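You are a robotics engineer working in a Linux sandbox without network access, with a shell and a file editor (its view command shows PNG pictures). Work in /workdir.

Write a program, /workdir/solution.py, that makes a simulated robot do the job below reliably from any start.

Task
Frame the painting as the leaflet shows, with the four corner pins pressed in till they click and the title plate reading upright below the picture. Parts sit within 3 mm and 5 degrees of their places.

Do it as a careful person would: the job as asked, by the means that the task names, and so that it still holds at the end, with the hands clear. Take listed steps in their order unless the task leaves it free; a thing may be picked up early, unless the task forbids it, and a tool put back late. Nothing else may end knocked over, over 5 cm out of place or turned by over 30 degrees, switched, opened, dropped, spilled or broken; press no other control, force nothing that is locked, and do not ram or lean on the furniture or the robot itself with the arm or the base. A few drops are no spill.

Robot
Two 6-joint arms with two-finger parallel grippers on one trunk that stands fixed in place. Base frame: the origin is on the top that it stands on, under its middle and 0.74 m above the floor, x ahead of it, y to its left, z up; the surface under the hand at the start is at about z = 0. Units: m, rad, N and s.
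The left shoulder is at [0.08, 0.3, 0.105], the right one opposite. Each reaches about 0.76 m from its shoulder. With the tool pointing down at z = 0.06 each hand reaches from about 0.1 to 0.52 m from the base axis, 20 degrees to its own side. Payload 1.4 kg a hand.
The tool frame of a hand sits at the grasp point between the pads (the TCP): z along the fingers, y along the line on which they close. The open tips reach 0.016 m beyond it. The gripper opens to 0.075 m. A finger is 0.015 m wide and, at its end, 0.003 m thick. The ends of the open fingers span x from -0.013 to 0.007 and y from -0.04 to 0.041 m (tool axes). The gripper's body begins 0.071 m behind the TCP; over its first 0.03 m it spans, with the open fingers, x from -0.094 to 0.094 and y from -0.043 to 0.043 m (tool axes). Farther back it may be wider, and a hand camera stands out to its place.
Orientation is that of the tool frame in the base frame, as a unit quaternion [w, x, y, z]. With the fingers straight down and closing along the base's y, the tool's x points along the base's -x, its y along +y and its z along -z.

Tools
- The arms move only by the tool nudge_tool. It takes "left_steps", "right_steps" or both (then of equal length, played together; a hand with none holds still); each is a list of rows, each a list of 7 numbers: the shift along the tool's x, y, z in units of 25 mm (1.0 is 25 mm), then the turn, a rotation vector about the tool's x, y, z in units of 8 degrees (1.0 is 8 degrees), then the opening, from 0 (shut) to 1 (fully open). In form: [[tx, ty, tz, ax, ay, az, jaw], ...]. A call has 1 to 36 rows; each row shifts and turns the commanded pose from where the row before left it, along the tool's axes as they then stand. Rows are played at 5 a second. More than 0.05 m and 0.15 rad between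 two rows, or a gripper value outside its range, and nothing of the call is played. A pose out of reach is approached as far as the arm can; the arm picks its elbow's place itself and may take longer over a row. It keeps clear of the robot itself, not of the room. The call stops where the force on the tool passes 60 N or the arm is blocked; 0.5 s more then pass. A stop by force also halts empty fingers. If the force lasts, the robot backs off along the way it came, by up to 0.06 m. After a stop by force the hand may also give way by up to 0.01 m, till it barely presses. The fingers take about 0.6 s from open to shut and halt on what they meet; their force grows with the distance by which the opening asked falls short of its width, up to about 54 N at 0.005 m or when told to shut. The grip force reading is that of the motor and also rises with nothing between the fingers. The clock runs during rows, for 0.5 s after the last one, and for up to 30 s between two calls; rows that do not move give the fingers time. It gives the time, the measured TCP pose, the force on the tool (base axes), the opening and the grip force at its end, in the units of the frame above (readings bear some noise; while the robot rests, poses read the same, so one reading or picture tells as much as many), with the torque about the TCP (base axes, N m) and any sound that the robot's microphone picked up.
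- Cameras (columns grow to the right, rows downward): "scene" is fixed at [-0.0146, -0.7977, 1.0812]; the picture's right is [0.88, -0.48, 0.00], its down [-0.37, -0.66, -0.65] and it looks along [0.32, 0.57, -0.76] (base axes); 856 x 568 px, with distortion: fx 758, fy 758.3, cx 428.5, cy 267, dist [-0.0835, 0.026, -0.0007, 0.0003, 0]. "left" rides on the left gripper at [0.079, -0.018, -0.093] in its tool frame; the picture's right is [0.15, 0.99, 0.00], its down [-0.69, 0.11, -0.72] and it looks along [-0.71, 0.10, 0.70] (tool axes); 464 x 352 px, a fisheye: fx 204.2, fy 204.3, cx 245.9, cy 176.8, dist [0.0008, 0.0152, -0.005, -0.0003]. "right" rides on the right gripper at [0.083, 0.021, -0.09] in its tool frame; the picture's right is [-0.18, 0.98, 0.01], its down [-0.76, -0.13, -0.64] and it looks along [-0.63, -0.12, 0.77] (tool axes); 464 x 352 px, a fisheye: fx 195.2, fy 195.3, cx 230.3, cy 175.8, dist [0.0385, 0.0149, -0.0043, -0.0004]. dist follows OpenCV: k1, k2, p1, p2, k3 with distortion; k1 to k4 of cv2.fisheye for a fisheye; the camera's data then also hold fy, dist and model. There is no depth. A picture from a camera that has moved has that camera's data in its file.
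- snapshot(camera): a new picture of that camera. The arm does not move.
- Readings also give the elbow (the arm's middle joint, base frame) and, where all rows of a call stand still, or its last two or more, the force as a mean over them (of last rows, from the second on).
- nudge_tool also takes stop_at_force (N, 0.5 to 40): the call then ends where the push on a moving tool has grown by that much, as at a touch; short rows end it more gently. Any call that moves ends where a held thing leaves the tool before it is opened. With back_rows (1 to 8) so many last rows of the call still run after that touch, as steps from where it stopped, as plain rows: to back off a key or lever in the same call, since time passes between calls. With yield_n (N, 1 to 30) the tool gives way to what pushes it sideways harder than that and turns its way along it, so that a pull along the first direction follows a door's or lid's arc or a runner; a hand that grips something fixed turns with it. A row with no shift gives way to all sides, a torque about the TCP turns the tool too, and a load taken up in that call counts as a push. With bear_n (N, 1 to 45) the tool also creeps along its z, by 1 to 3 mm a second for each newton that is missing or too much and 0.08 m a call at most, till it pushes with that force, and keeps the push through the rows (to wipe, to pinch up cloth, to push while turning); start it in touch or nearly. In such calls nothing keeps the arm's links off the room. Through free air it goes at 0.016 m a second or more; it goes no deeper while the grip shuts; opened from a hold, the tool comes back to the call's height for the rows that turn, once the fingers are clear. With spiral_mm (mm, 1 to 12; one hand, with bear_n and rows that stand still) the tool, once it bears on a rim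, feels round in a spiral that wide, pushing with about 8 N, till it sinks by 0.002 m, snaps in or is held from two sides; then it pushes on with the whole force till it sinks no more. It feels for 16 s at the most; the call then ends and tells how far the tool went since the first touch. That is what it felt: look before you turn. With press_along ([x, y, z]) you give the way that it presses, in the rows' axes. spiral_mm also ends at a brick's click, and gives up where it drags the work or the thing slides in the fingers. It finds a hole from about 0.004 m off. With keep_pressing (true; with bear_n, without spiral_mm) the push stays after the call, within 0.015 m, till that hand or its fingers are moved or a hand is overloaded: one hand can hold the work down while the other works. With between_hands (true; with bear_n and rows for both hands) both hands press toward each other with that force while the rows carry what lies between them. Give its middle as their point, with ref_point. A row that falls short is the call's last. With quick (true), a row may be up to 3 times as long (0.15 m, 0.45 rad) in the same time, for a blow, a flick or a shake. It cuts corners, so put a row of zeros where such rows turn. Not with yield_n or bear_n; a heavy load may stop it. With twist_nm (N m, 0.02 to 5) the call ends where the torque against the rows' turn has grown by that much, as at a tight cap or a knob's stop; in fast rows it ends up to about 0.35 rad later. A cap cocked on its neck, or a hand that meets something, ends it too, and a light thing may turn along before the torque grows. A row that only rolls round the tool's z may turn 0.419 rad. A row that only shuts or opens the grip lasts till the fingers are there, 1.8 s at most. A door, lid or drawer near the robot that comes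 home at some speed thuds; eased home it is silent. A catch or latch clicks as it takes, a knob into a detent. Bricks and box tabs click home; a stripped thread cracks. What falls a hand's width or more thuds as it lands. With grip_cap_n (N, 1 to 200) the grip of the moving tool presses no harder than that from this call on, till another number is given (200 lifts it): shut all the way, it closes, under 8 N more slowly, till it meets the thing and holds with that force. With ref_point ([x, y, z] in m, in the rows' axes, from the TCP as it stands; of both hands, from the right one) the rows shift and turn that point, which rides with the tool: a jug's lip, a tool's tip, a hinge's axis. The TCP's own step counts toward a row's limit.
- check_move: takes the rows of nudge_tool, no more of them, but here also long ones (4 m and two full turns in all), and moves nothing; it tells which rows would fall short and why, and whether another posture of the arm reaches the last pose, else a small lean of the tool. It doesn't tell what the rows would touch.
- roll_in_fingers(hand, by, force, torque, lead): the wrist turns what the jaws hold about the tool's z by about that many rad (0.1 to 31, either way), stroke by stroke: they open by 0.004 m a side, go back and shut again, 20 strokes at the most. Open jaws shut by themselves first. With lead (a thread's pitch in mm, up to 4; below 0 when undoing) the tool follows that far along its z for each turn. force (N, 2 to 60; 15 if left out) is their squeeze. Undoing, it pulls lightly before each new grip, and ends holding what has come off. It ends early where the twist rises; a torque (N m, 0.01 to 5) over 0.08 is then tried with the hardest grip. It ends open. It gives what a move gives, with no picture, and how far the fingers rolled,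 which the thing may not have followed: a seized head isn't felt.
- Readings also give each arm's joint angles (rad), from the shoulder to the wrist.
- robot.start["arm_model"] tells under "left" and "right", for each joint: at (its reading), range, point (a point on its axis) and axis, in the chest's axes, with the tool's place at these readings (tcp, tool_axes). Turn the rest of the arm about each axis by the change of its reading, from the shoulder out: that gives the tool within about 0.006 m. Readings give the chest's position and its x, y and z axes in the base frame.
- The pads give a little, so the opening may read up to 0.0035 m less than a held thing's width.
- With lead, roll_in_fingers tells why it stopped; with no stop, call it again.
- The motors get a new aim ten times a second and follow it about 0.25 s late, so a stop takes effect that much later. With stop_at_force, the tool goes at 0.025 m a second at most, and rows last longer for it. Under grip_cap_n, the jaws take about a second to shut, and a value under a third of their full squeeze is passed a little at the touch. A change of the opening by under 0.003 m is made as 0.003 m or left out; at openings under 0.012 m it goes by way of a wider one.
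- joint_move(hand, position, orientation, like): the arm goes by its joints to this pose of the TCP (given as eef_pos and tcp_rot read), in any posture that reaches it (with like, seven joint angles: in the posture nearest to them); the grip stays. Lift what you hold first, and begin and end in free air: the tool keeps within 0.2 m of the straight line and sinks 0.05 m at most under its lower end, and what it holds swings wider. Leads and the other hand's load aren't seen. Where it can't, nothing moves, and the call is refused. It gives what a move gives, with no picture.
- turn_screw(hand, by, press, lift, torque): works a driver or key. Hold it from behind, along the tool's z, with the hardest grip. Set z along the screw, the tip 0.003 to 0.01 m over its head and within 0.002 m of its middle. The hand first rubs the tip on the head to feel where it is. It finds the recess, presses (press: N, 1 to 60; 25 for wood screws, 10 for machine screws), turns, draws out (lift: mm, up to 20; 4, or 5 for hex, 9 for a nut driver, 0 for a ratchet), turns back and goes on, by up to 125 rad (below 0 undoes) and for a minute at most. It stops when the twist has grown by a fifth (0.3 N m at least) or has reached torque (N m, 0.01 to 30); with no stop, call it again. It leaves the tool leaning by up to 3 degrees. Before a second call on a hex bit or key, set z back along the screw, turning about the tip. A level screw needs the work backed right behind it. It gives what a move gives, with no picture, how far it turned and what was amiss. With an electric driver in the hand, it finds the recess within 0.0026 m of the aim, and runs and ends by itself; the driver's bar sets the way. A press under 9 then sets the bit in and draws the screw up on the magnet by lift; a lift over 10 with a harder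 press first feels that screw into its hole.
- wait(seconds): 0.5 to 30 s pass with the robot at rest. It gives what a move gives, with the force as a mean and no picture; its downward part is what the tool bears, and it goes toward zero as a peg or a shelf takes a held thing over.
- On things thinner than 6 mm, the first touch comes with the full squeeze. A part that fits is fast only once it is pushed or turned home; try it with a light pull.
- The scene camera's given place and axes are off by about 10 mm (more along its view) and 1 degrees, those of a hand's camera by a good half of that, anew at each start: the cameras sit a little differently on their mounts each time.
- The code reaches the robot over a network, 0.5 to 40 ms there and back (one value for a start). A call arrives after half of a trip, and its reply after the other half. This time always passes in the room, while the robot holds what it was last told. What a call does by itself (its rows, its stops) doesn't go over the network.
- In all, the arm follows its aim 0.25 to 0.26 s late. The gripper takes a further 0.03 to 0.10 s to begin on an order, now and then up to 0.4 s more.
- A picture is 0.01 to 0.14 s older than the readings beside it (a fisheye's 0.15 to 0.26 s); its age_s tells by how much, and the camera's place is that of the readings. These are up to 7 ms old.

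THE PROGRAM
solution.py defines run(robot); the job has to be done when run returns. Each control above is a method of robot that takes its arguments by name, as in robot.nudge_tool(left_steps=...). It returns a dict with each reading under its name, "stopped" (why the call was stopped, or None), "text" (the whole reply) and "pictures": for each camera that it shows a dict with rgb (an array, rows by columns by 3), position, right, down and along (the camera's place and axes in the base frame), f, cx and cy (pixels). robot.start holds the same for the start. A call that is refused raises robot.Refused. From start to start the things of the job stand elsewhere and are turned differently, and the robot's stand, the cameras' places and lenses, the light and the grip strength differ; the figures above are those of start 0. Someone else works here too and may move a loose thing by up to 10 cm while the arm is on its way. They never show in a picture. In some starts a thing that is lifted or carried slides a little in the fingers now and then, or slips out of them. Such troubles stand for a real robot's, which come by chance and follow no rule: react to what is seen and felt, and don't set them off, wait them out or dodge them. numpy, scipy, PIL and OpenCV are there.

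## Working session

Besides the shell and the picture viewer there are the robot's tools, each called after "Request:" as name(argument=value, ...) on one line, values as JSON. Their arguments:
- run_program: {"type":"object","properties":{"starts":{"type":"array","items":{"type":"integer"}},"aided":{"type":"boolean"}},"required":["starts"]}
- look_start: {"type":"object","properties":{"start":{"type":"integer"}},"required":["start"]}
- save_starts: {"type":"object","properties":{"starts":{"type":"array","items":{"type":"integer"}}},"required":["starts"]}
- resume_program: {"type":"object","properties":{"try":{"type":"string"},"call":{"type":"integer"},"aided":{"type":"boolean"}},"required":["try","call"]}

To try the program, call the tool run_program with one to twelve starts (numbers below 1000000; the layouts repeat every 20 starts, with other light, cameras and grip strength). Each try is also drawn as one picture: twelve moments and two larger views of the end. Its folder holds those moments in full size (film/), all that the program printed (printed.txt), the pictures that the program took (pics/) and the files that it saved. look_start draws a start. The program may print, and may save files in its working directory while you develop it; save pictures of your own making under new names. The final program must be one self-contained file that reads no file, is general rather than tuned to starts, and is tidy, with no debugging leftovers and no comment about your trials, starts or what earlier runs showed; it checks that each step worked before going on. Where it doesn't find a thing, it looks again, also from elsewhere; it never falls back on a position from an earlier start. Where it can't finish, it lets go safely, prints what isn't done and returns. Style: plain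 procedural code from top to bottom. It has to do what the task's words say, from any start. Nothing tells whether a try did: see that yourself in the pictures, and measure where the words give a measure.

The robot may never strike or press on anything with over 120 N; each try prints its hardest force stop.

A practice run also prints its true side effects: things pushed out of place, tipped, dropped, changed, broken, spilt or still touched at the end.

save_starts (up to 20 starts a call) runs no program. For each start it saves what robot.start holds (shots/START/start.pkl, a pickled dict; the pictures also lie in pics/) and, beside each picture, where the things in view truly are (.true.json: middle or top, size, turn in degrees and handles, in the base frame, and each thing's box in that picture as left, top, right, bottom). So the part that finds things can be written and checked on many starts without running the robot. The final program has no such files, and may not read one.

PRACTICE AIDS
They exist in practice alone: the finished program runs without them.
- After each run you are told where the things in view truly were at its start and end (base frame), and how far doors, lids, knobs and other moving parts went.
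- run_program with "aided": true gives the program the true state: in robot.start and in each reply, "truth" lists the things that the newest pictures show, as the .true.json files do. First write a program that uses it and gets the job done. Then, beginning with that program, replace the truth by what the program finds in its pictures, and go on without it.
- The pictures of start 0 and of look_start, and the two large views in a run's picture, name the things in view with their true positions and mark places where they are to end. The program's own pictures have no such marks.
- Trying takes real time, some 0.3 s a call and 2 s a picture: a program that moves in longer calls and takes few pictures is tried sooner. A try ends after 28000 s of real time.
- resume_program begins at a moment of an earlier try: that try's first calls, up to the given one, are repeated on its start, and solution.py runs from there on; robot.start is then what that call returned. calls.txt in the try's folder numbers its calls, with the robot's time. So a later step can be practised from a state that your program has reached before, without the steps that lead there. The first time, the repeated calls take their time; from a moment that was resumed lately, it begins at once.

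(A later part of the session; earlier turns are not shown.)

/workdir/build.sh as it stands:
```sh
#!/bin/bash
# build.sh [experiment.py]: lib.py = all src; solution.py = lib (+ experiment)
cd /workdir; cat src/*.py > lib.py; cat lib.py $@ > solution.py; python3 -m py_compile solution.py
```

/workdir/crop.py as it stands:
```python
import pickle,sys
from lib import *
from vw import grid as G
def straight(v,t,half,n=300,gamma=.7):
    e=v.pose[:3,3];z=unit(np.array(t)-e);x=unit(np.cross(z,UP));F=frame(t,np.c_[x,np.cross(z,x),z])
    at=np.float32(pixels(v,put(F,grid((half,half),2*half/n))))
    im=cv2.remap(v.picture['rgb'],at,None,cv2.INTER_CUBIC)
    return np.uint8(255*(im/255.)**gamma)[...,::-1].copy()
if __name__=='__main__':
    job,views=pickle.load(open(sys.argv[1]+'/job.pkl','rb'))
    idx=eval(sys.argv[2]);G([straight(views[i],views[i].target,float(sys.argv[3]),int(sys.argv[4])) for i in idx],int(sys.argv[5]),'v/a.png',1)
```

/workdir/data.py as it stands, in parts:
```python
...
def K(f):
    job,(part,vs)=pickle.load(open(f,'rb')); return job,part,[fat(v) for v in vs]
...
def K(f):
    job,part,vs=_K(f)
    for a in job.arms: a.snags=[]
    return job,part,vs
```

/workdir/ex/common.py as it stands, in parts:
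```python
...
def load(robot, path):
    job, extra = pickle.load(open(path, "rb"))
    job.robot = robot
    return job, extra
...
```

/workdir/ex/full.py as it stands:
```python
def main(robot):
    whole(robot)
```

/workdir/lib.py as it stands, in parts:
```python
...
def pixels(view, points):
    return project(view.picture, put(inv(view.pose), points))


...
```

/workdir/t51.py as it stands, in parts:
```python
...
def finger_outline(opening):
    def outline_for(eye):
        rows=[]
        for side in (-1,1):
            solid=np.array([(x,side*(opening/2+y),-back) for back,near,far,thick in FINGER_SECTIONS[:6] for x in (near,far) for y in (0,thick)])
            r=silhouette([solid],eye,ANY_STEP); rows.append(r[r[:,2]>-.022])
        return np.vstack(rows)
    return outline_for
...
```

```bash
cd /workdir && cat src/80_rails.py src/84_pins.py
```

```text
# ---------------------------------------------------------------- the rails

SHY = 0.012


def seat_of(job, kind, side):
    """A rail's place in the painting's frame, on the side where x or y has the given sign."""
    return flat(0, side * CORNER[1] * job.scale, 0, 0) if kind == "long" else flat(side * CORNER[0] * job.scale, 0, 0, np.pi / 2)


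def misses(job, part):
    """How far a laid rail's two holes are from their places, in the painting's frame."""
    return holes_of(job, part, inv(job.painting) @ part.pose) - holes_of(job, part, part.seat)


def see_rail(job, part):
    """Measure by its holes how a rail lies at its seat. Returns how far they are from their places."""
    guesses = holes_of(job, part, job.painting @ part.seat)
    views = views_of_painting(job, guesses, 0.16)
    keep("rail", job, part, views)  #DEBUG
    if part.kind == "long":
        part.pose, score = locate(job, part, views, job.painting @ part.seat, job.painting @ part.seat, (4, 3, 0.05, 0.05, 0.03, 1), 8)
        found = score > 0.45
    else:
        (a, first), (b, second) = (find_hole(views, frame(guess, job.painting[:3, :3]) @ frame((0, -0.006, 0.005)),
                                             HOLE_RADIUS * job.scale, (0.01, 0.018, 0.008)) for guess in guesses)
        along = unit(b - a)
        across = unit(np.cross(UP, along))
        found = min(first, second) >= 2 and abs(norm(b - a) - 2 * part.span * job.scale) < 0.003
        if found:
            part.pose = frame((a + b) / 2, np.c_[along, across, np.cross(along, across)]) @ frame(-UP * RAIL_HEIGHT * job.scale)
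    say("  see", part.name, found, (misses(job, part) * 1000).round(1).tolist()); truth(job, "")  #DEBUG
    if not found:
        raise Trouble(f"the {part.name} does not lie as it should")
    return misses(job, part)


def clear_the_way(job):
    """Lay aside what lies where the frame is to be, the uppermost first."""
    reach = (CORNER + OVERHANG) * job.scale + 0.012
    for _ in range(12):
        zone = block(job.painting, (-reach[0], -reach[1] - 0.025, -0.03), (*reach, 0.05))
        loose = [part for part in job.parts if part.pose is not None and part.seat is None]
        in_the_way = [part for part in loose if gap(moved(part.pose, part_balls(job, part)), [zone]) < 0]
        if not in_the_way:
            return
        part = max(in_the_way, key=lambda part: put(part.pose, part.middle)[2])
        if inspect(job, part):
            holds = holds_for(job, part)
            move = detour(job, part, ways_to_take(job, part, part.pose, holds), [(0.0, hold, None) for hold in holds[::5]])
            say("clear", part.name, move and move.cost)  #DEBUG
            if move is None:
                jostle(job, part)
            elif take(job, part, move):
                lay_down(job, move.hold.arm, move.goal)


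def lay_long_rail(job, part, side):
    """Set a long rail down beside the raised canvas and draw it against it with the outer finger."""
    seat = seat_of(job, "long", side)
    arm, goal = fetch(job, [part], lambda part: alike(part, frame((0, side * 0.005, 0.0015)) @ seat))
    bring(job, arm, goal)
    hand, inward = job.painting @ goal @ inv(part.grip), -side * job.painting[:3, 1]
    lower(job, arm, hand)
    let_go(job, arm, 0.005)
    part.pose, part.seat = job.painting @ seat, seat
    slide(job, arm, UP, hand[:3, 3] + 0.001 * UP)
    slide(job, arm, inward, hand[:3, 3] + 0.009 * inward)
    rise(job, arm, -0.003 * inward)


def push_along(job, part, way, distance):
    """Push a laid rail lengthwise by its end. The direction is in the painting's frame."""
    ends = put(inv(job.painting) @ part.pose, np.outer((-1, 1), (part.span + OVERHANG, 0, 0)) * job.scale)
    poke(job, np.r_[ends[np.argmin(ends @ way), :2], 0.011], way, distance)


def line_up(job, part, side, lapped):
    """Check that a laid long rail lies along the canvas, and draw or push it there where it is a little off and not yet lapped."""
    for attempt in range(7):
        x, y, _ = see_rail(job, part).T
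        if abs(x[0]) > 0.016 or np.abs(y).max() > 0.008:
            break
        if abs(x[0]) > (0.006 if lapped else 0.0017 + 0.0005 * attempt):
            push_along(job, part, (-np.sign(x[0]), 0, 0), abs(x[0]) + 0.0008)
        elif (side * y).min() < -0.002:
            draw(job, part, (0, side, 0), 0.002 - (side * y).min())
        elif (side * y).max() > (0.0025 if lapped else 0.0015):
            draw(job, part, (0, -side, 0), 0.002 + (side * y).mean())
        else:
            return
    raise Trouble(f"the {part.name} does not lie along the canvas")


def lap(job, arm, goal, side):
    """Work the held short rail into the long rails' notches: its inner edge dips in first and sweeps them into line."""
    part, out = arm.held, side * job.painting[:3, 0]
    notches = [side * misses(job, rail)[:, 0].mean() for rail in job.parts if rail.kind == "long"]
    level = frame(axes=(turn(y=side * 16 * DEG) @ goal)[:3, :3])

    def hand(outward, depth, roll):
        place = side * (CORNER[0] * job.scale + outward), -SHY, (RAIL_HEIGHT + RAIL_HALF * math.sin(roll * DEG)) * job.scale - depth
        return job.painting @ frame(place) @ turn(y=-side * roll * DEG) @ level @ inv(part.grip)

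    def rep(tag): say("  ", tag, ((put(inv(job.painting) @ hand_now(arm), part.grip[:3, 3]) - (side * CORNER[0] * job.scale, 0, 0)) * 1000).round(1), arm.force[2], end="")  #DEBUG
    lower(job, arm, hand(max(notches) + 0.006, 0.003, 16), 0.0009)
    rep("lowered")  #DEBUG
    swept = hand(min(notches) - 0.003, 0.003, 16)
    slide(job, arm, -out, swept[:3, 3])
    rep("swept")  #DEBUG
    glide(job, arm, frame(out * ((hand_now(arm) - swept)[:3, 3] @ out)) @ hand(min(notches) - 0.007, 0.007, 0), 0.003)
    rep("down")  #DEBUG
    slide(job, arm, out, hand(0.0025, 0.007, 0)[:3, 3])
    rep("back")  #DEBUG


def lay_short_rail(job, side):
    """Lap a short rail a little shy of its place, then push it along by its end till it drops flush."""
    seat = seat_of(job, "short", side)
    loose = [part for part in job.parts if part.kind == "short" and not part.done]
    dipped = frame(seat[:3, 3] + (side * 0.004, -SHY, RAIL_HEIGHT * job.scale)) @ turn(y=-side * 16 * DEG) @ turn(z=np.pi / 2)
    arm, goal = fetch(job, loose, lambda part: alike(part, dipped))
    part = arm.held
    bring(job, arm, goal)
    lap(job, arm, goal, side)
    let_go(job, arm)
    rise(job, arm)
    part.seat = seat
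    return part


def settle(job, part, side, top, bottom):
    """Coax a lapped short rail down flush: push it along, draw the top rail in under it, or draw it off the canvas's edge."""
    pokes = draws = outward = 0
    while True:
        x, y, z = see_rail(job, part).T
        if z.mean() < 0.0011 and z.max() < 0.002:
            for rail, place in ((bottom, x[0]), (top, x[1])):
                rail.pose = frame(job.painting[:3, 0] * (place - misses(job, rail)[0, 0])) @ rail.pose
            return
        if z.mean() > 0.0105 or y.mean() > 0.006 or pokes + draws > 5 or outward > 1:
            raise Trouble(f"the {part.name} does not drop into the notches")
        if z.max() < 0.0055:
            draw(job, part, (side, 0, 0), 0.0015)
            outward += 1
        elif z[0] < 0.0055 and pokes > draws:
            draw(job, top, (0, -1, 0), 0.002 + misses(job, top)[:, 1].mean())
            draws += 1
        else:
            push_along(job, part, (0, 1, 0), 0.0017 - y.mean() + 0.0007 * pokes)
            pokes += 1


def find_pins_anew(job):
    """The pins roll when the board is jogged."""
    pins = [part for part in job.parts if part.kind == "pin"]
    for part in pins:
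        part.pose = None
    find_all(job, pins, 2)


def build_frame(job, top, bottom):
    """Lay the long rails, then the short ones. Rails that were laid before are checked, and done again where they have shifted."""
    short_rails = [part for part in job.parts if part.kind == "short"]
    for part in short_rails:
        if not (part.done and top.done and bottom.done):
            part.seat, part.done = None, False
    for part, side in ((top, 1), (bottom, -1)):
        clear_the_way(job)
        if not part.done:
            lay_long_rail(job, part, side)
        part.done = False
        line_up(job, part, side, any(rail.done for rail in short_rails))
        part.done = True
    if not any(part.done for part in short_rails):
        find_pins_anew(job)
    for side in (1, -1):
        clear_the_way(job)
        part = next((part for part in short_rails if part.done and side * part.seat[0, 3] > 0), None) or lay_short_rail(job, side)
        part.done = False
        settle(job, part, side, top, bottom)
        part.done = True


# ---------------------------------------------------------------- pins and plate

def sockets(job, part, pose):
    """The holes that take the part's shaft or pegs when it sits at a pose, their radius, and how far those stand out."""
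    places, radius, length = ([0], HOLE_RADIUS, -SHAFT[-1][1]) if part.kind == "pin" else ([-PEG_PLACE, PEG_PLACE], PEG_HOLE, -PEG[-1][1])
    return put(pose, np.outer(places, (job.scale, 0, 0))), radius * job.scale, length * job.scale


def crosswise(eye, target, views):
    """How nearly an eye looks at a target from the side, for the view to which it stands most across."""
    ways = unit((np.array([eye] + [view.pose[:3, 3] for view in views]) - target) * [1, 1, 0.3])
    return np.abs(np.cross(ways[0], ways)[:, 2]).max()


def watch(job, arm, seat, views):
    """Place the other hand's camera to see the held part over its seat from a new side. Returns its view or None."""
    holes, _, length = sockets(job, arm.held, job.painting @ seat)
    points = [hole + UP * np.linspace(0, length * 0.6 + 0.008, 8)[:, None] for hole in holes]
    points = np.vstack([holes.mean(0)] + points + [put(job.painting, job.spots[:2 * len(holes)] * job.scale)])

    def liking(eye, target):
        return crosswise(eye, target, views) - 1.5 * abs(from_above(eye, target) - 0.5)

    return go_and_look(job, other(job, arm), points, 0.13, liking, 0.035, 2.2)


def tie_to_holes(job, arm, seat, view):
    """Correct a view's pose by the holes under the held part. Tells whether it shows any."""
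    holes, radius, _ = sockets(job, arm.held, job.painting @ seat)
    known = anchor(job, view)
    local = inv(hand_now(arm) @ arm.held.grip)
    holes = [hole for hole in holes if not hidden(put(local, view.pose[:3, 3]), put(local, rim(hole, radius)[:, :3]), arm.held.boxes[:1] * job.scale).any()]
    found = [find_hole([view], frame(hole), radius, (0.004, 0.004, 0.002)) + (hole,) for hole in holes]
    errors = [hole - place for place, seen, hole in found if seen]
    say("    view", view.arm.name, known, (np.array(errors) * 1000).round(1).tolist(), (put(inv(job.painting @ frame(seat[:3, 3])), view.pose[:3, 3]) * 100).round(), end="")  #DEBUG
    if errors:
        view.pose = frame(np.mean(errors, axis=0)) @ view.pose
    return bool(errors)


def sight(job, arm, seat):
    """Measure from two sides how the held part stands over the holes of its seat, and note that in its grip."""
    part, views, own = arm.held, [], look(job, arm.name)
    for attempt in range(4):
        view = watch(job, arm, seat, views) if attempt else own
        if view is not None and tie_to_holes(job, arm, seat, view):
            views.append(view)
            if crosswise(view.pose[:3, 3], hand_now(arm)[:3, 3], views) > 0.6:
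                break
    else:
        views += [own] * all(view is not own for view in views)
    guess = hand_now(arm) @ part.grip
    pivot = frame(guess[:3, 3], hand_now(arm)[:3, :3])
    pose, score = locate(job, part, views, guess, pivot, (2.5, 2, 2.5, 1, 5, 1.5), 10)
    say("  sight", round(score, 2), mm(inv(job.painting @ seat) @ pose), "change", mm(inv(pivot) @ pose @ inv(guess) @ pivot))  #DEBUG
    if score > 0.4:
        part.grip = inv(hand_now(arm)) @ pose
    keep("sight", job, part, views)  #DEBUG


def askew(job, arm, seat):
    """How far the held part is turned from its seat, in units of what its holes put up with."""
    leeway = (3, 3, 360) if arm.held.kind == "pin" else (3, 1.5, 0.7)
    return norm(rotvec(inv(job.painting @ seat) @ hand_now(arm) @ arm.held.grip) / DEG / leeway)


def ease_off(job, arm, lag):
    """Stop pressing: command where the arm is, plus the lag that it had in free air. A bent arm springs back, and needs that again."""
    for again in range(3):
        if not again or arm.force[2] > 7:
            play(job, arm, np.linspace(aimed(arm), arm.joints + lag, 5)[1:])


def dip(job, arm, seat):
    """Ease the held part's shaft or pegs down into their holes till they meet something. Returns how deep they got."""
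    _, _, length = sockets(job, arm.held, seat)
    tip, hole = put(arm.held.grip, -UP * length), put(job.painting, seat[:3, 3])
    for step in range(14):
        miss = hole - put(hand_now(arm), tip)
        if miss[2] > -0.003 and norm(miss[:2]) < 0.0004 + 0.00004 * step:
            break
        shift(job, arm, np.r_[0.7 * miss[:2], np.clip(0.6 * (miss[2] + 0.002), -0.002, 0.002)], 0.003)
    say("  dip", step, (miss @ job.painting[:3, :3] * -1000).round(1), round(askew(job, arm, seat), 1), round(arm.force[2]), end=" ->")  #DEBUG
    lag, free, depth = aimed(arm) - arm.joints, arm.force[2], 0.0
    for _ in range(10):
        shift(job, arm, np.r_[0.5 * miss[:2], -0.0025], 0.0015)
        miss = hole - put(hand_now(arm), tip)
        say((miss @ job.painting[:3, :3] * -1000).round(1), round(arm.force[2]), end="")  #DEBUG
        depth = max(depth, miss[2])
        if norm(miss[:2]) > 0.0025 or arm.force[2] > free + 4.5 or depth > min(length + 0.002, 0.011):
            break
    truth(job, "", (arm.held.kind,))  #DEBUG
    ease_off(job, arm, lag)
    return depth


def insert(job, arm, seat):
    """Bring the held part's shaft or pegs into their holes with no force, and let go. seat is in the painting's frame."""
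    part = arm.held
    _, _, length = sockets(job, part, seat)
    bring(job, arm, raised(seat, length - 0.012))
    poised = job.painting @ raised(seat, length + 0.009)
    lower(job, arm, poised @ inv(part.grip), 0.002)
    for attempt in range(10):
        still_held(arm)
        sight(job, arm, seat)
        far_off = askew(job, arm, seat) > 2.5
        for _ in range(2):
            if askew(job, arm, seat) > 1:
                glide(job, arm, poised @ inv(part.grip), 0.004)
        if far_off and attempt % 2 == 0:
            continue
        depth = dip(job, arm, seat)
        if depth > 0.006:
            part.seat, part.squared = seat, hand_now(arm)[:3, 1] @ job.painting[:3, :3]
            let_go(job, arm)
            rise(job, arm)
            truth(job, "", (part.kind,))  #DEBUG
            return
        shift(job, arm, UP * (0.01 + depth), 0.004)
        steer(job, arm, part.grip[:3, 3], poised[:3, 3], 0.003, 3)
    raise Trouble(f"the {part.name} does not go into its hole")


def press(job, part, width, force):
    """Press a part down in its seat till it clicks or up to a force.

    With a width it is gripped, across the way that it was last gripped, and set straight; else shut fingertips push on its top.
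    """
    def spot():
        return frame(put(part.pose, UP * (0.0055 if width else part.points[:, 2].max() + 0.003)), job.painting[:3, :3])

    hands = [turn(z=yaw * DEG) @ turn(y=lean * DEG) @ DOWN @ frame((width / 10 or 0.0035 * np.tanh(lean / 8), 0, 0))
             for yaw, lean in product(range(0, 360, 15), range(-35, 36, 5))]
    holds = [SimpleNamespace(arm=arm, hand=hand, width=width, cost=6 * norm(hand[:2, 2]) + 2 * abs(hand[:3, 1] @ part.squared))
             for arm, hand in product(job.arms, hands)]
    options = easiest(job, holds, [spot()], things_near(job, part, part.pose))
    if not options:
        raise Trouble(f"no hand can press on the {part.name}")
    arm, hand = options[0][1].arm, options[0][1].hand
    view = hover(job, arm, spot() @ hand, 0.05)
    follow_painting(job, view)
    pose, score = locate(job, part, [view], part.pose, job.painting @ raised(part.seat, -0.004), (0.4, 0.4, 3, 8, 8, 0.5), 14)
    keep("press", job, part, view)  #DEBUG
    part.pose, part.squared = pose if score > 0.45 else part.pose, hand[:3, 1]
    hand = spot() @ hand
    set_jaw(job, arm, 2.2 * width)
    lower(job, arm, hand)
    lag, clicks = aimed(arm) - arm.joints, job.clicks
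    set_jaw(job, arm, 0.0)
    there, aside = abs(arm.opening - width) < 0.004, (job.painting @ part.seat - spot())[:3, 3] * [1, 1, 0]
    say("  press", arm.name, round(score, 2), mm(inv(job.painting @ frame(part.seat[:3, 3])) @ pose), hand[:3, 2].round(2), arm.opening, end="")  #DEBUG
    if there and width and norm(aside) > 0.002:
        shift(job, arm, aside, 0.0015)
    for _ in range(18):
        if there and job.clicks == clicks and arm.force[2] < force:
            shift(job, arm, -0.004 * UP, 0.002)
            say(((hand_now(arm) - hand)[:3, 3] @ job.painting[:3, :3] * 1000).round().astype(int), round(arm.force[2]), end="")  #DEBUG
    ease_off(job, arm, lag)
    set_jaw(job, arm, 1.8 * width)
    rise(job, arm)
    truth(job, "", (part.kind,))  #DEBUG


def see_pin(job, part):
    """Look from two sides how a pin sits in its hole. Returns its pose in its seat's frame, or None where it is not there."""
    views = views_of_painting(job, sockets(job, part, raised(job.painting @ part.seat, 0.008))[0], 0.15)
    seat = job.painting @ part.seat
    fits = [locate(job, part, views, raised(seat, height), raised(seat, -0.004), (1.2, 1.2, 3, 5, 5, 1), 12) for height in (0, 0.006, 0.012, 0.018)]
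    part.pose, score = max(fits, key=lambda found: found[1])
    say("  seat", part.name, round(score, 2), mm(inv(seat) @ part.pose)); keep("seat", job, part, views)  #DEBUG
    return inv(seat) @ part.pose if score > 0.45 else None


def set_pin(job, sign):
    """Put a pin into a corner's hole and press it in till it clicks."""
    seat = frame(np.r_[sign * CORNER, RAIL_HEIGHT] * job.scale)
    pins = [part for part in job.parts if part.kind == "pin" and not part.done]
    if all(part.seat is None for part in pins):
        arm, goal = fetch(job, pins, lambda part: alike(part, raised(seat, 0.009)))
        job.clicks = 0
        insert(job, arm, raised(goal, -0.009))
    part = next(part for part in pins if part.seat is not None)
    part.pose, straight = job.painting @ raised(seat, 0.011), False
    for force in (28, 35, 45, 45, 45):
        if not job.clicks:
            press(job, part, 0.0 if straight else 2 * HEAD[0][0] * job.scale, force)
        off = frame() if job.clicks else see_pin(job, part)
        if off is None:
            part.pose = part.seat = None
            raise Trouble(f"a {part.name} is not in its hole")
        if job.clicks or straight and force > 40 and off[2, 3] < 0.0012:
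            part.pose, part.done = job.painting @ seat, True
            return
        straight = off[2, 3] < (0.002 if straight else 0.011) and norm(off[:2, 3]) < 0.0025
    raise Trouble(f"a {part.name} does not click in")


def set_plate(job):
    """Put the title plate upright into the bottom rail's holes and see that it sits flat."""
    seat = flat(0, -CORNER[1] * job.scale, RAIL_HEIGHT * job.scale, 0)
    part = next(part for part in job.parts if part.kind == "plate")
    if part.seat is None:
        arm, _ = fetch(job, [part], lambda part: [raised(seat, 0.001)])
        insert(job, arm, seat)
    for force in (12, 20, 35, 0):
        views = views_of_painting(job, sockets(job, part, raised(job.painting @ seat, 0.008))[0], 0.15)
        off = title_shift(job, job.painting @ seat, views)
        say("  plate", off); keep("seat", job, part, views)  #DEBUG
        if off is not None and norm(off[:2]) < 0.003:
            part.pose, part.done = job.painting @ seat @ frame(off), off[2] < 0.002
            if part.done:
                return
            if force:
                press(job, part, 0.0, force)
    part.seat = None
    raise Trouble(f"the {part.name} does not sit upright in its holes")
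```

```bash
cd /workdir && cat src/58_parts.py src/60_survey.py; cat data.py; ls runs | tr '\n' ' '
```

```text
# ---------------------------------------------------------------- the parts
# A rail's frame lies in the middle of its underside, a pin's under its head, the plate's under its block; z is up
# once the part is in place, and x runs along rails and plate.

def make_part(name, kind):
    part = SimpleNamespace(name=name, kind=kind, pose=None, grip=None, seat=None, done=False, tries=0)
    if kind == "pin":
        boxes = [((-0.0085, -0.0085, 0), (0.0085, 0.0085, HEAD[-1][1])), ((-0.003, -0.003, SHAFT[-1][1]), (0.003, 0.003, 0))]
        part.solids = [turned(HEAD), turned(SHAFT)]
    elif kind == "plate":
        boxes = [(PLATE * [-1, -1, 0], PLATE), ((-PEG_PLACE - 0.002, -0.002, PEG[-1][1]), (PEG_PLACE + 0.002, 0.002, -0.005))]
        part.solids = [np.array(list(product(*zip(*boxes[0]))))] + [turned(PEG) + (x, 0, 0) for x in (-PEG_PLACE, PEG_PLACE)]
    else:
        part.span = CORNER[int(kind == "short")]
        end, lap = part.span + OVERHANG, RAIL_HEIGHT / 2 * (kind == "short")
        stretches = [(-end, -part.span - NOTCH_HALF), (NOTCH_HALF - part.span, part.span - NOTCH_HALF), (part.span + NOTCH_HALF, end)]
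        boxes = [((a, -RAIL_HALF, 0), (b, RAIL_HALF, RAIL_HEIGHT)) for a, b in stretches]
        boxes.append(((-end, -RAIL_HALF, lap), (end, RAIL_HALF, lap + RAIL_HEIGHT / 2)))
    part.boxes, part.is_rail = np.array(boxes), kind not in ("pin", "plate")
    part.points = rail_edges(kind)[:, :3] if part.is_rail else np.vstack(part.solids)
    part.middle = (part.points.min(0) + part.points.max(0)) / 2 if kind != "pin" else UP * 0.004
    return part


def turned(profile):
    """Points of a round body given by radii and heights."""
    return np.vstack([rim(UP * height, radius, count=24)[:, :3] for radius, height in profile])


@lru_cache
def rail_edges(kind):
    """A rail's edges as an outline, with the normals of the two faces that meet at each point."""
    span, side = CORNER[int(kind == "short")], np.array([0, RAIL_HALF, 0])
    half = [(span + OVERHANG, 0), (span + OVERHANG, 1), (span + NOTCH_HALF, 1), (span + NOTCH_HALF, 0.5),
            (span - NOTCH_HALF, 0.5), (span - NOTCH_HALF, 1)]
    corners = half + [(-x, z) for x, z in half[::-1]]
    if kind == "short":
        corners = [(x, 1 - z) for x, z in corners[::-1]]
    corners = np.array([(x, 0, z * RAIL_HEIGHT) for x, z in corners])
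    normals = unit(np.cross(corners - np.roll(corners, -1, 0), side))
    pieces = []
    for a, b, normal, last in zip(corners, np.roll(corners, -1, 0), normals, np.roll(normals, 1, 0)):
        pieces += [(edge(a + k * side, b + k * side, UP, ANY_STEP, 0.008), normal, unit(k * side)) for k in (-1, 1)]
        pieces.append((edge(a - side, a + side, UP, ANY_STEP, 0.004), last, normal))
    for k in (-1, 1):
        inlay = edge((0.022 - span, k * INLAY, RAIL_HEIGHT), (span - 0.022, k * INLAY, RAIL_HEIGHT), unit(side), GOLD_LINE, 0.007)
        pieces += [(inlay, UP, UP), (rim((k * span, 0, RAIL_HEIGHT / (1 + (kind != "short"))), HOLE_RADIUS), UP, UP)]
    return np.vstack([np.c_[rows, np.tile(np.r_[a, b], (len(rows), 1))] for rows, a, b in pieces])


def hidden(eye, points, boxes):
    """Which points have one of the boxes between them and the eye."""
    way = eye - points + 1e-9
    a, b = (boxes[:, None, 0] + 3e-4 - points) / way, (boxes[:, None, 1] - 3e-4 - points) / way
    return (np.maximum(a, b).min(-1).clip(max=1) > np.minimum(a, b).max(-1).clip(min=0)).any(0)


def rail_outline(part, eye, by_colour):
    rows = rail_edges(part.kind).copy()
    first, second = (((eye - rows[:, :3]) * rows[:, k:k + 3]).sum(1) > 0 for k in (10, 13))
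    rows[first & ~second, 6:9] = -rows[first & ~second, 13:16]
    rows[second & ~first, 6:9] = -rows[second & ~first, 10:13]
    crease = first & second & (rows[:, 9] == ANY_STEP)
    rows[crease, 6:9] = rows[crease, 10:13] - rows[crease, 13:16]
    if by_colour:
        rows[first != second, 9] = WARMER
    return rows[(first | second) & ~hidden(eye, rows[:, :3], part.boxes), :10]


def silhouette(solids, eye, kind):
    """The outer edge of a group of convex bodies."""
    ahead = unit(-eye)
    right = unit(np.cross(ahead, [0.31, 0.53, 0.79]))
    axes = np.c_[right, np.cross(ahead, right)]

    def flatten(points):
        return np.float32((points - eye) @ axes / ((points - eye) @ ahead)[:, None] * norm(eye) * 1000)

    hulls = [solid[cv2.convexHull(flatten(solid), returnPoints=False).ravel()] for solid in solids]
    rows = []
    for hull in hulls:
        steps = np.roll(hull, -1, 0) - hull
        starts = np.r_[0, np.cumsum(norm(steps @ axes))]
        marks = np.arange(0.0007, starts[-1], 0.0015)
        which = np.searchsorted(starts, marks) - 1
        points = hull[which] + steps[which] * ((marks - starts[which]) / np.diff(starts)[which])[:, None]
        outer = [all(cv2.pointPolygonTest(flatten(o), point.tolist(), True) < -0.7 for o in hulls if o is not hull)
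                 for point in flatten(points)]
        rows.append(np.c_[points, unit(steps[which]), unit(np.cross(steps[which], ahead)), np.full(len(points), kind)][outer])
    return np.vstack(rows)


def outline_of(job, part, local, by_colour, pose=None):
    """A part's outline for any eye, in a frame where the part has the local pose, less what rails hide of it at a pose."""
    rails = [rail for rail in job.parts if rail.is_rail and rail is not part and rail.pose is not None and pose is not None]

    def outline_for(eye):
        eye = put(inv(local), eye) / job.scale
        if part.is_rail:
            rows = rail_outline(part, eye, by_colour)
        else:
            rows = silhouette(part.solids, eye, LESS_GOLD if by_colour else ANY_STEP)
        for rail in rails:
            there = put(inv(rail.pose) @ pose, np.vstack([eye, rows[:, :3]]) * job.scale) / job.scale
            rows = rows[~hidden(there[0], there[1:], rail.boxes)]
        return np.c_[put(local, rows[:, :3] * job.scale), rows[:, 3:6] @ local[:3, :3].T, rows[:, 6:9] @ local[:3, :3].T, rows[:, 9]]
    return outline_for


def length_axis(part, pose):
    return pose[:3, 2 if part.kind == "pin" else 0]


def level_frame(part, pose):
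    """A level frame at the part, with x along its length."""
    along = length_axis(part, pose)
    return flat(*put(pose, part.middle), math.atan2(along[1], along[0]))


def locate(job, part, views, guess, pivot, leeway, rounds=5):
    """Find a part near a guess. leeway gives the doubt along and about the pivot's axes, in mm and degrees.

    A rail's pivot has its x along the rail. Returns the pose and a score from 0 (nothing like it) to 1.
    """
    leeway = np.multiply(leeway, [0.001] * 3 + [DEG] * 3)
    local = inv(pivot) @ guess
    rough, exact = (outline_of(job, part, local, by_colour, guess) for by_colour in (True, False))
    start, _ = search(job.dice, views, pivot, rough, leeway, rounds)
    along = shift_by_holes(job, part, views, start @ local) if part.is_rail else None
    if along is not None:
        start, leeway[0] = frame(along) @ start, 0.0003
        pivot = pivot @ frame(((inv(pivot) @ start)[0, 3], 0, 0))
        start, _ = search(job.dice, views, start, rough, leeway / 2, 2)
    leeway = leeway if part.is_rail else leeway / 4
    start, _ = fit(views, start, rough, leeway, (2,), pivot)
    start, _ = fit(views, start, exact, leeway, (1.5, 1.5), pivot)
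    return start @ local, search(job.dice, views, start, rough, leeway * 1e-3, 1)[1]


# ---------------------------------------------------------------- finding the parts

MAP_CELL = 0.003
NEAR = [(0.17, -0.14), (0.2, 0.08), (0.38, 0.1), (0.38, -0.12), (0.28, 0.0)]
FAR = [(0.1, 0.12), (0.3, 0.24), (0.52, 0.18), (0.62, -0.05), (0.6, -0.3), (0.45, -0.42), (0.15, -0.3)]
ENOUGH = dict(long=0.52, short=0.52, plate=0.55, pin=0.66)


def look_round(job, arms, patches):
    """Views from above of patches of ground, each on the arm's own side of the board."""
    views = []
    for arm in arms:
        park(job, other(job, arm))
        for x, y in patches:
            patch = put(job.board, grid((0.14, 0.14), 0.028).reshape(-1, 3) + (-arm.side * x, y, 0.0))
            covered = sum((view_quality(view, patch) for view in views), job.dice.uniform(size=len(patch)))
            view = go_and_look(job, arm, np.vstack([patch.mean(0), patch[np.argsort(covered)[:50]]]), 0.25, height=0.09)
            views += [view] if view else []
    return views


def view_quality(view, points):
    """How closely and how squarely a view shows the ground at these points."""
    clear = sample(blur(cv2.erode(view.clear, np.ones((9, 9)), borderValue=0), 2), pixels(view, points))
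    return clear * (view.pose[2, 3] - points[..., 2]) / norm(points - view.pose[:3, 3]) ** 2


def behind(view, obstacle, points):
    into, half = obstacle
    return hidden(put(into, view.pose[:3, 3]), put(into, points).reshape(-1, 3), np.array([[-half, half]])).reshape(points.shape[:-1])


def colour_map(job, views, places):
    """The colours that the views show at places given in the painting's frame."""
    points = put(job.board, places)
    total, weights = 0.0, 0.01
    for view in views:
        weight = (view_quality(view, points) * ~behind(view, leaflet(job), points))[..., None] ** 3
        total, weights = total + weight * sample(blur(view.log, 0.7), pixels(view, points)), weights + weight
    return np.float32(total / weights)


def rail_likeness(job, colours, places):
    """Rails are warmer in colour than the table and the canvas, and darker than the board and the mount."""
    on_board, local = within(places, BOARD * job.scale + 0.002), put(inv(job.painting) @ job.board, places)
    on_painting, on_canvas = within(local, MOUNT * job.scale + 0.003), within(local, CANVAS * job.scale - 0.003)
    warm, light = warmth(colours), colours[..., 1]
    dark = (cv2.morphologyEx(light, cv2.MORPH_CLOSE, np.ones((31, 31))) - light) / 0.6 + warm / 0.3
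    dark[on_painting] -= np.percentile(dark[on_painting & ~on_canvas], 40)
    return np.where(on_board & ~on_canvas, dark, (warm - np.median(warm[~on_board & (light > 2)])) / 0.2) * (light > 2)


def sightings(job, colours, places, part, count):
    """The level frames at which a colour map most looks like the part."""
    likeness = np.tanh(np.maximum(rail_likeness(job, colours, places) if part.is_rail else brass(colours) / 0.3, 0))
    half = part.points.max(0)[:2] * job.scale
    angles = np.arange(0, 180, dict(pin=180, plate=10).get(part.kind, 3)) * DEG
    responses = []
    for angle in angles:
        over = np.abs(put(turn(z=-angle), grid([half[0] + 0.02] * 2, MAP_CELL))[..., :2]) - half
        inner, ring, ends = over.max(-1) < 0, (over.max(-1) > 0.003) & (over.max(-1) < 0.013), 1 + 3 * (over[..., 0] > -0.015)
        responses.append(cv2.filter2D(likeness, -1, inner * ends / (inner * ends).sum() - ring * ends / (ring * ends).sum()))
    best, angle = np.max(responses, axis=0), angles[np.argmax(responses, axis=0)]
    found = []
    while len(found) < count and best.max() > 0.1:
        peak = np.unravel_index(best.argmax(), best.shape)
        level = flat(*places[peak], angle[peak])
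        best[within(put(inv(level), places), half * 1.2 + 0.004)] = 0
        if not is_taken(job, part, job.board @ level):
            found.append(job.board @ level)
    return found


def grounded(job, part, pose):
    """The pose moved up or down till the part touches the table, the board, the painting or the frame."""
    rails = [block(rail.pose, *box * job.scale) for rail in job.parts if rail.is_rail and rail.done for box in rail.boxes]
    inside = [(put(into @ pose, part.points * job.scale), half) for into, half in floors(job) + fixtures(job)[:2] + rails]
    return raised(pose, max((half[2] - points[within(points, half[:2]), 2]).max(initial=-1) for points, half in inside))


def lying(job, part, level, roll):
    """The part's pose when it lies along a level frame, rolled by an angle; a pin is tipped toward its head by it."""
    tipped = (turn(y=np.pi / 2 + roll) if part.kind == "pin" else turn(x=roll)) @ frame(-part.middle * job.scale)
    pitches = np.array(dict(pin=[], plate=[5, 15, 25]).get(part.kind, [0.5, 1, 1.5, 2.5, 3.5, 5]))
    poses = [grounded(job, part, level @ turn(y=pitch * DEG) @ tipped) for pitch in np.r_[0, pitches, -pitches]]
    return min(poses, key=lambda pose: put(pose, part.middle * job.scale)[2])


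def on_the_frame(job, part, pose):
    """Whether a rail at this pose would lie on the long rails, where it can come to rest at any slant."""
    return (part.kind == "short" and any(rail.done for rail in job.parts)
            and within(put(inv(job.painting), pose[:3, 3]), CORNER + OVERHANG))


def best_views(job, views, part, pose):
    """The two views that show a part best."""
    points = put(pose, part.points * job.scale)
    worth = [(view_quality(view, points) * ~behind(view, fixtures(job)[-1], points)).mean() * in_sight(view, points).mean() for view in views]
    return [views[i] for i in np.argsort(worth)[:-3:-1] if worth[i] > 0.5 * max(worth)]


def identify(job, views, part, level):
    """Try the ways in which the part could lie at a level frame. Returns the best pose and its score."""
    if part.kind == "pin":
        ways, leeway = [(yaw, 0, 1.0) for yaw in range(0, 360, 45)] + [(0, 90, 0.85)], (4, 4, 1, 0.1, 1.5, 20)
    elif part.kind == "plate":
        ways, leeway = [(0, roll, 1.0 - 0.1 * (roll % 90 > 0)) for roll in (0, 54, -54, 90, -90, 180)], (4, 4, 1, 2, 3, 6)
    elif on_the_frame(job, part, level):
        ways, leeway = [(0, roll, 1.0 - abs(roll) / 900) for roll in (0, 30, -30, 90, -90, 180)], (6, 4, 4, 10, 2, 2)
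    else:
        ways, leeway = [(0, roll, 1.0 if roll == 0 else 0.8) for roll in (0, 90, -90, 180)], (6, 4, 2, 1, 1, 2)
    best = None, 0.0
    for yaw, roll, trust in ways:
        guess = lying(job, part, level @ turn(z=yaw * DEG), roll * DEG)
        fits = [with_title(job, part, *locate(job, part, [view], guess, level_frame(part, guess), leeway, 6), view)
                for view in best_views(job, views, part, guess)]
        score = trust * np.mean([score for _, score in fits] or [0])
        if score > best[1]:
            best = fits[0][0], score
    return best


def same_place(job, part, pose, known):
    """Whether a part at this pose would mostly be where a known part is."""
    mine, theirs = moved(pose, part_balls(job, part)), moved(known.pose, part_balls(job, known))
    return (cdist(mine[:, :2], theirs[:, :2]) < theirs[:, 3] + 0.004 * (part.is_rail or not known.is_rail)).any(1) @ mine[:, 3] > 0.4 * mine[:, 3].sum()


def is_taken(job, part, pose):
    """Whether another part is known to be at this place; small parts can lie on the frame."""
    others = [known for known in job.parts if known is not part and known.pose is not None]
    return any(same_place(job, part, pose, known) for known in others if part.is_rail or not (known.is_rail and known.done))


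def find_parts(job, views, parts):
    """Give those of the parts whose place is not known the best fitting places in the views."""
    places = grid((0.64, 0.49), MAP_CELL) + (0.16, -0.07, 0)
    colours = colour_map(job, views, places) if views else None
    for kinds, count in ((("long", "short"), 6), (("plate",), 3), (("pin",), 10)):
        options = []
        for kind in kinds:
            for part in [part for part in parts if part.kind == kind and part.pose is None and views][:1]:
                options += [identify(job, views, part, level) + (kind,) for level in sightings(job, colours, places, part, count)]
        for pose, score, kind in sorted(options, key=lambda option: -option[1]):
            for part in [part for part in parts if part.kind == kind and part.pose is None][:1]:
                if score > ENOUGH[kind] and not is_taken(job, part, pose):
                    part.pose, part.score = pose, score
import glob
from crop import *
np.set_printoptions(precision=3,suppress=True,linewidth=200)
def fat(v):
    v.rgb=np.float32(v.picture['rgb']/getattr(v.arm,'cast',1));v.log=np.log(v.rgb+10);return v
def get(n):
    f=sorted(glob.glob(f'/workdir/runs/01[5-8]_start{n}/job.pkl'))[-1]
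    job,(cv,sv,t0,t1)=pickle.load(open(f,'rb'))
    balance_colours(job,[fat(v) for v in cv])
    return job,[fat(v) for v in sv],t0,t1
def show(job,part,v,pose,K=5,size=(300,300),centre=(0,0,0)):
    u=pixels(v,put(pose,centre));c=np.array(size)/2
    im=cv2.warpAffine(v.picture['rgb'],np.array([[K,0,c[0]-K*u[0]],[0,K,c[1]-K*u[1]]]),size,flags=cv2.INTER_CUBIC);im=np.uint8(255*(im/255)**.65)[...,::-1].copy()
    P=outline_of(job,part,pose,False)(v.pose[:3,3])[:,:3]
    for q,ok in zip(pixels(v,P),in_sight(v,P)): cv2.circle(im,np.int32(np.round((q-u)*K+c)),1,(0,255,0) if ok else (255,0,0),-1)
    return im
def K(f):
    job,(part,vs)=pickle.load(open(f,'rb')); return job,part,[fat(v) for v in vs]
def plan_crop(v,pose,half,n=160,gamma=.7):
    at=np.float32(pixels(v,put(pose,grid((half,half),2*half/n)[::-1])))
    return np.uint8(255*(cv2.remap(v.picture['rgb'],at,None,cv2.INTER_CUBIC)/255.)**gamma)[...,::-1].copy()
def mm(off):
    return f"{np.round(off[:3, 3] * 1000, 2)} {np.round(rotvec(off) / DEG, 2)}"
def fresh(part):
    q=make_part(part.name,part.kind); part.solids,part.points,part.boxes=q.solids,q.points,q.boxes
def show2(job,part,v,poses,marks,centre,K=5,size=(330,400)):
    u=pixels(v,centre);c=np.array(size)/2
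    im=cv2.warpAffine(v.picture['rgb'],np.array([[K,0,c[0]-K*u[0]],[0,K,c[1]-K*u[1]]]),size,flags=cv2.INTER_CUBIC);im=np.uint8(255*(im/255)**.65)[...,::-1].copy()
    for pose,col in zip(poses,[(0,255,0),(0,0,255)]):
        P=outline_of(job,part,pose,False)(v.pose[:3,3])[:,:3]
        for q,ok in zip(pixels(v,P),in_sight(v,P)): cv2.circle(im,np.int32(np.round((q-u)*K+c)),1,col if ok else (255,0,0),-1)
    for q in pixels(v,marks): cv2.circle(im,np.int32(np.round((q-u)*K+c)),1,(255,255,0),-1)
    return im
_K=K
def K(f):
    job,part,vs=_K(f)
    for a in job.arms: a.snags=[]
    return job,part,vs
002_start8 003_start8 004_start2 004_start6 004_start8 005_start8 007_start8 008_start2 009_start2 009_start8 010_start8 011_start2 011_start6 011_start8 012_start2 013_start2 014_start6 015_start0 015_start1 015_start15 015_start19 016_start2 016_start3 016_start4 016_start5 016_start6 016_start7 016_start8 016_start9 017_start10 017_start11 017_start12 017_start13 017_start14 017_start16 017_start17 017_start18 017_start20 018_start12 018_start13 018_start14 018_start20 018_start3 019_start2 019_start6 020_start2 021_start2 022_start2 023_start2 024_start2 025_start2 026_start2 027_start2 028_start2 029_start2 030_start2 031_start2 032_start2 033_start2 034_start2 035_start2 036_start2 037_start2 038_start2 038_start4 039_start4 040_start4 041_start4 042_start4 043_start4 044_start4 045_start22 045_start26 045_start28 045_start33 046_start14 046_start26 046_start28 046_start7 047_start14 047_start2 047_start28 047_start4 048_start2 049_start22 049_start24 049_start25 049_start33 050_start22 051_start23 051_start35 051_start39 051_start40 
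```

```bash
cd /workdir && ./build.sh ex/common.py ex/full.py && python3 t51.py 051_start23 051_start39 049_start24 049_start25 049_start33 045_start26 045_start28 051_start35 051_start40 046_start14 046_start7
```

```text
051_start23 left [-2.45 -0.14 -0.47] [-0.  0.  0.] 0.7
051_start23 right [-1.83 -0.13 -2.01] [ 0.  0. -0.] 0.61
051_start39 left [-1.    0.02 -2.13] [-0. -0.  0.] 0.65
051_start39 right [-0.22  0.26 -1.49] [ 0. -0.  0.] 0.6
049_start24 left [-1.96 -0.18 -1.55] [-0.  0.  0.] 0.66
049_start24 right [-0.18  0.3  -2.78] [ 0.  0. -0.] 0.64
049_start25 left [-1.28 -0.23 -2.79] [ 0.  0. -0.] 0.67
049_start25 right [-0.94  0.47 -2.46] [-0. -0.  0.] 0.56
049_start33 left [-1.07  0.09 -0.58] [-0.  0.  0.] 0.7
049_start33 right [-1.52 -0.11 -1.48] [ 0. -0. -0.] 0.68
045_start26 left [-1.74 -0.47 -0.5 ] [-0.  0.  0.] 0.66
045_start26 right [-1.24  0.09 -1.38] [ 0. -0. -0.] 0.67
045_start28 left [-1.53 -0.46 -2.83] [-0.  0.  0.] 0.61
045_start28 right [-0.92  0.35 -3.08] [ 0. -0. -0.] 0.58
051_start35 left [-0.48 -0.29 -3.1 ] [-0. -0.  0.] 0.64
051_start35 right [-1.97  0.63 -1.1 ] [ 0. -0. -0.] 0.63
051_start40 left [ 0.19 -1.15 -4.15] [-0. -0.  0.] 0.58
051_start40 right [-0.49  1.64 -4.09] [-0. -0.  0.] 0.58Traceback (most recent call last):
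  File "/workdir/t51.py", line 22, in <module>
    p,s=fit(vs,frame(),finger_outline(.075),np.r_[[.004]*3,[1e-4]*3],(4,3,2,1.5))
        ~~~^^^^^^^^^^^^^^^^^^^^^^^^^^^^^^^^^^^^^^^^^^^^^^^^^^^^^^^^^^^^^^^^^^^^^^
  File "/workdir/lib.py", line 721, in fit
    change, _ = solve(residuals, 6)
                ~~~~~^^^^^^^^^^^^^^
  File "/workdir/lib.py", line 616, in solve
    measured, prior = residuals(x)
                      ~~~~~~~~~^^^
  File "/workdir/lib.py", line 719, in residuals
    return np.concatenate(misses) / (0.15 * reach), np.r_[off[:3, 3], rotvec(off)] / leeway
           ~~~~~~~~~~~~~~^^^^^^^^
ValueError: need at least one array to concatenate
```

View /workdir/v/a.png

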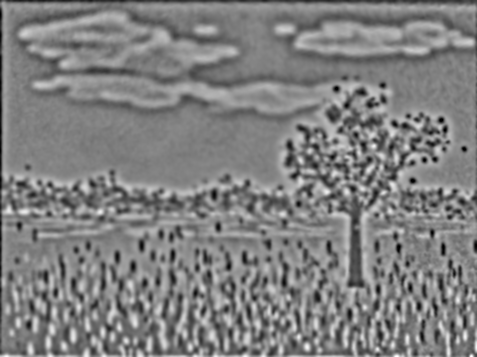

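```bash
cd /workdir && cat > t53.py <<'E'
from data import *
import sys
# collect per run and arm: the median picture with open fingers, and the fitted mount
out=[]
for d in sorted(glob.glob('runs/04[5-9]*')+glob.glob('runs/05*')):
    V=dict(left=[],right=[])
    for f in sorted(glob.glob(f'{d}/k*again.pkl')+glob.glob(f'{d}/k*rail.pkl')):
        try: job,part,vs=K(f)
        except Exception: continue
        for v in vs:
            if v.arm.opening>.074 and len(V[v.arm.name])<9: v.log=None; V[v.arm.name].append(v)
        if min(map(len,V.values()))==9: break
    for name,vs in V.items():
        if len(vs)>=4 and not any(np.allclose(o[2][0].arm.mount,vs[0].arm.mount) for o in out): out.append((d,name,vs)); print(d,name,len(vs),[v.arm.opening for v in vs][:3],(vs[0].arm.mount[:3,3]*1000).round(1))
pickle.dump(out,open('fingers.pkl','wb'))
E
python3 t53.py
cat > t54.py <<'E'
from data import *
out=pickle.load(open('fingers.pkl','rb'))
from t51 import finger_outline
ims=[]
for d,name,vs in out[:6]:
    v=vs[0]; v.pose=v.arm.mount; g=np.mean([w.picture['rgb'] for w in vs],axis=0); o=finger_outline(.075)(v.pose[:3,3])[:,:3]
    for side in (-1,1):
        u=pixels(v,np.array([0,side*.039,-.012])); k=7; c=np.array([150,150])
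        im=cv2.warpAffine(np.uint8(255*(g/255)**.7),np.array([[k,0,c[0]-k*u[0]],[0,k,c[1]-k*u[1]]]),(300,300),flags=cv2.INTER_CUBIC)[...,::-1].copy()
        for q in pixels(v,o): cv2.circle(im,np.int32(np.round((q-u)*k+c)),1,(0,0,255),-1)
        ims.append(im)
cv2.imwrite('v/a.png',np.vstack([np.hstack(ims[i:i+4]) for i in range(0,len(ims),4)]))
E
python3 t54.py
```

```text
runs/045_start22 left 9 [0.075, 0.075, 0.075] [  83.4  -13.3 -106.8]
runs/045_start22 right 9 [0.075, 0.075, 0.075] [  79.7   17.2 -112.4]
runs/045_start26 left 9 [0.0749, 0.0749, 0.0749] [  73.9  -18.7 -108.6]
runs/045_start26 right 9 [0.0749, 0.0749, 0.0749] [  83.3   14.2 -107.2]
runs/045_start28 left 9 [0.075, 0.075, 0.075] [  83.6  -23.1 -101.3]
runs/045_start28 right 9 [0.075, 0.075, 0.075] [  83.4   17.4 -104.3]
runs/045_start33 left 9 [0.075, 0.075, 0.075] [  76.   -10.1 -104.5]
runs/045_start33 right 9 [0.075, 0.075, 0.075] [  86.2   21.5 -107. ]
runs/049_start22 left 9 [0.075, 0.075, 0.075] [  83.2  -13.  -105.1]
runs/049_start22 right 9 [0.075, 0.075, 0.075] [  79.9   17.1 -111.9]
runs/049_start24 left 9 [0.075, 0.075, 0.075] [  79.2  -20.8 -108.2]
runs/049_start24 right 9 [0.075, 0.075, 0.075] [  76.8   16.6 -106.2]
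runs/049_start25 left 9 [0.075, 0.075, 0.075] [  73.1  -33.8 -103.6]
runs/049_start25 right 9 [0.075, 0.075, 0.075] [  79.6   23.  -112.7]
runs/049_start33 left 9 [0.075, 0.075, 0.075] [  76.5   -9.3 -104. ]
runs/049_start33 right 9 [0.075, 0.075, 0.075] [  86.3   21.8 -106.1]
runs/051_start23 left 9 [0.0749, 0.0749, 0.0749] [  83.2  -19.  -107.1]
runs/051_start23 right 9 [0.0749, 0.0749, 0.0749] [  86.    15.3 -110.9]
runs/051_start35 left 9 [0.0752, 0.0752, 0.0752] [ 73.9 -13.7 -98.1]
runs/051_start35 right 9 [0.0752, 0.0752, 0.0752] [  80.3   13.6 -109.1]
runs/051_start39 left 9 [0.075, 0.075, 0.075] [  88.4  -18.7 -116.4]
runs/051_start39 right 9 [0.075, 0.075, 0.0749] [  78.5   21.7 -114.9]
runs/051_start40 left 9 [0.0752, 0.0752, 0.0752] [  88.1  -17.2 -106. ]
runs/051_start40 right 9 [0.0752, 0.0752, 0.0752] [  79.2   22.1 -105.9]
```

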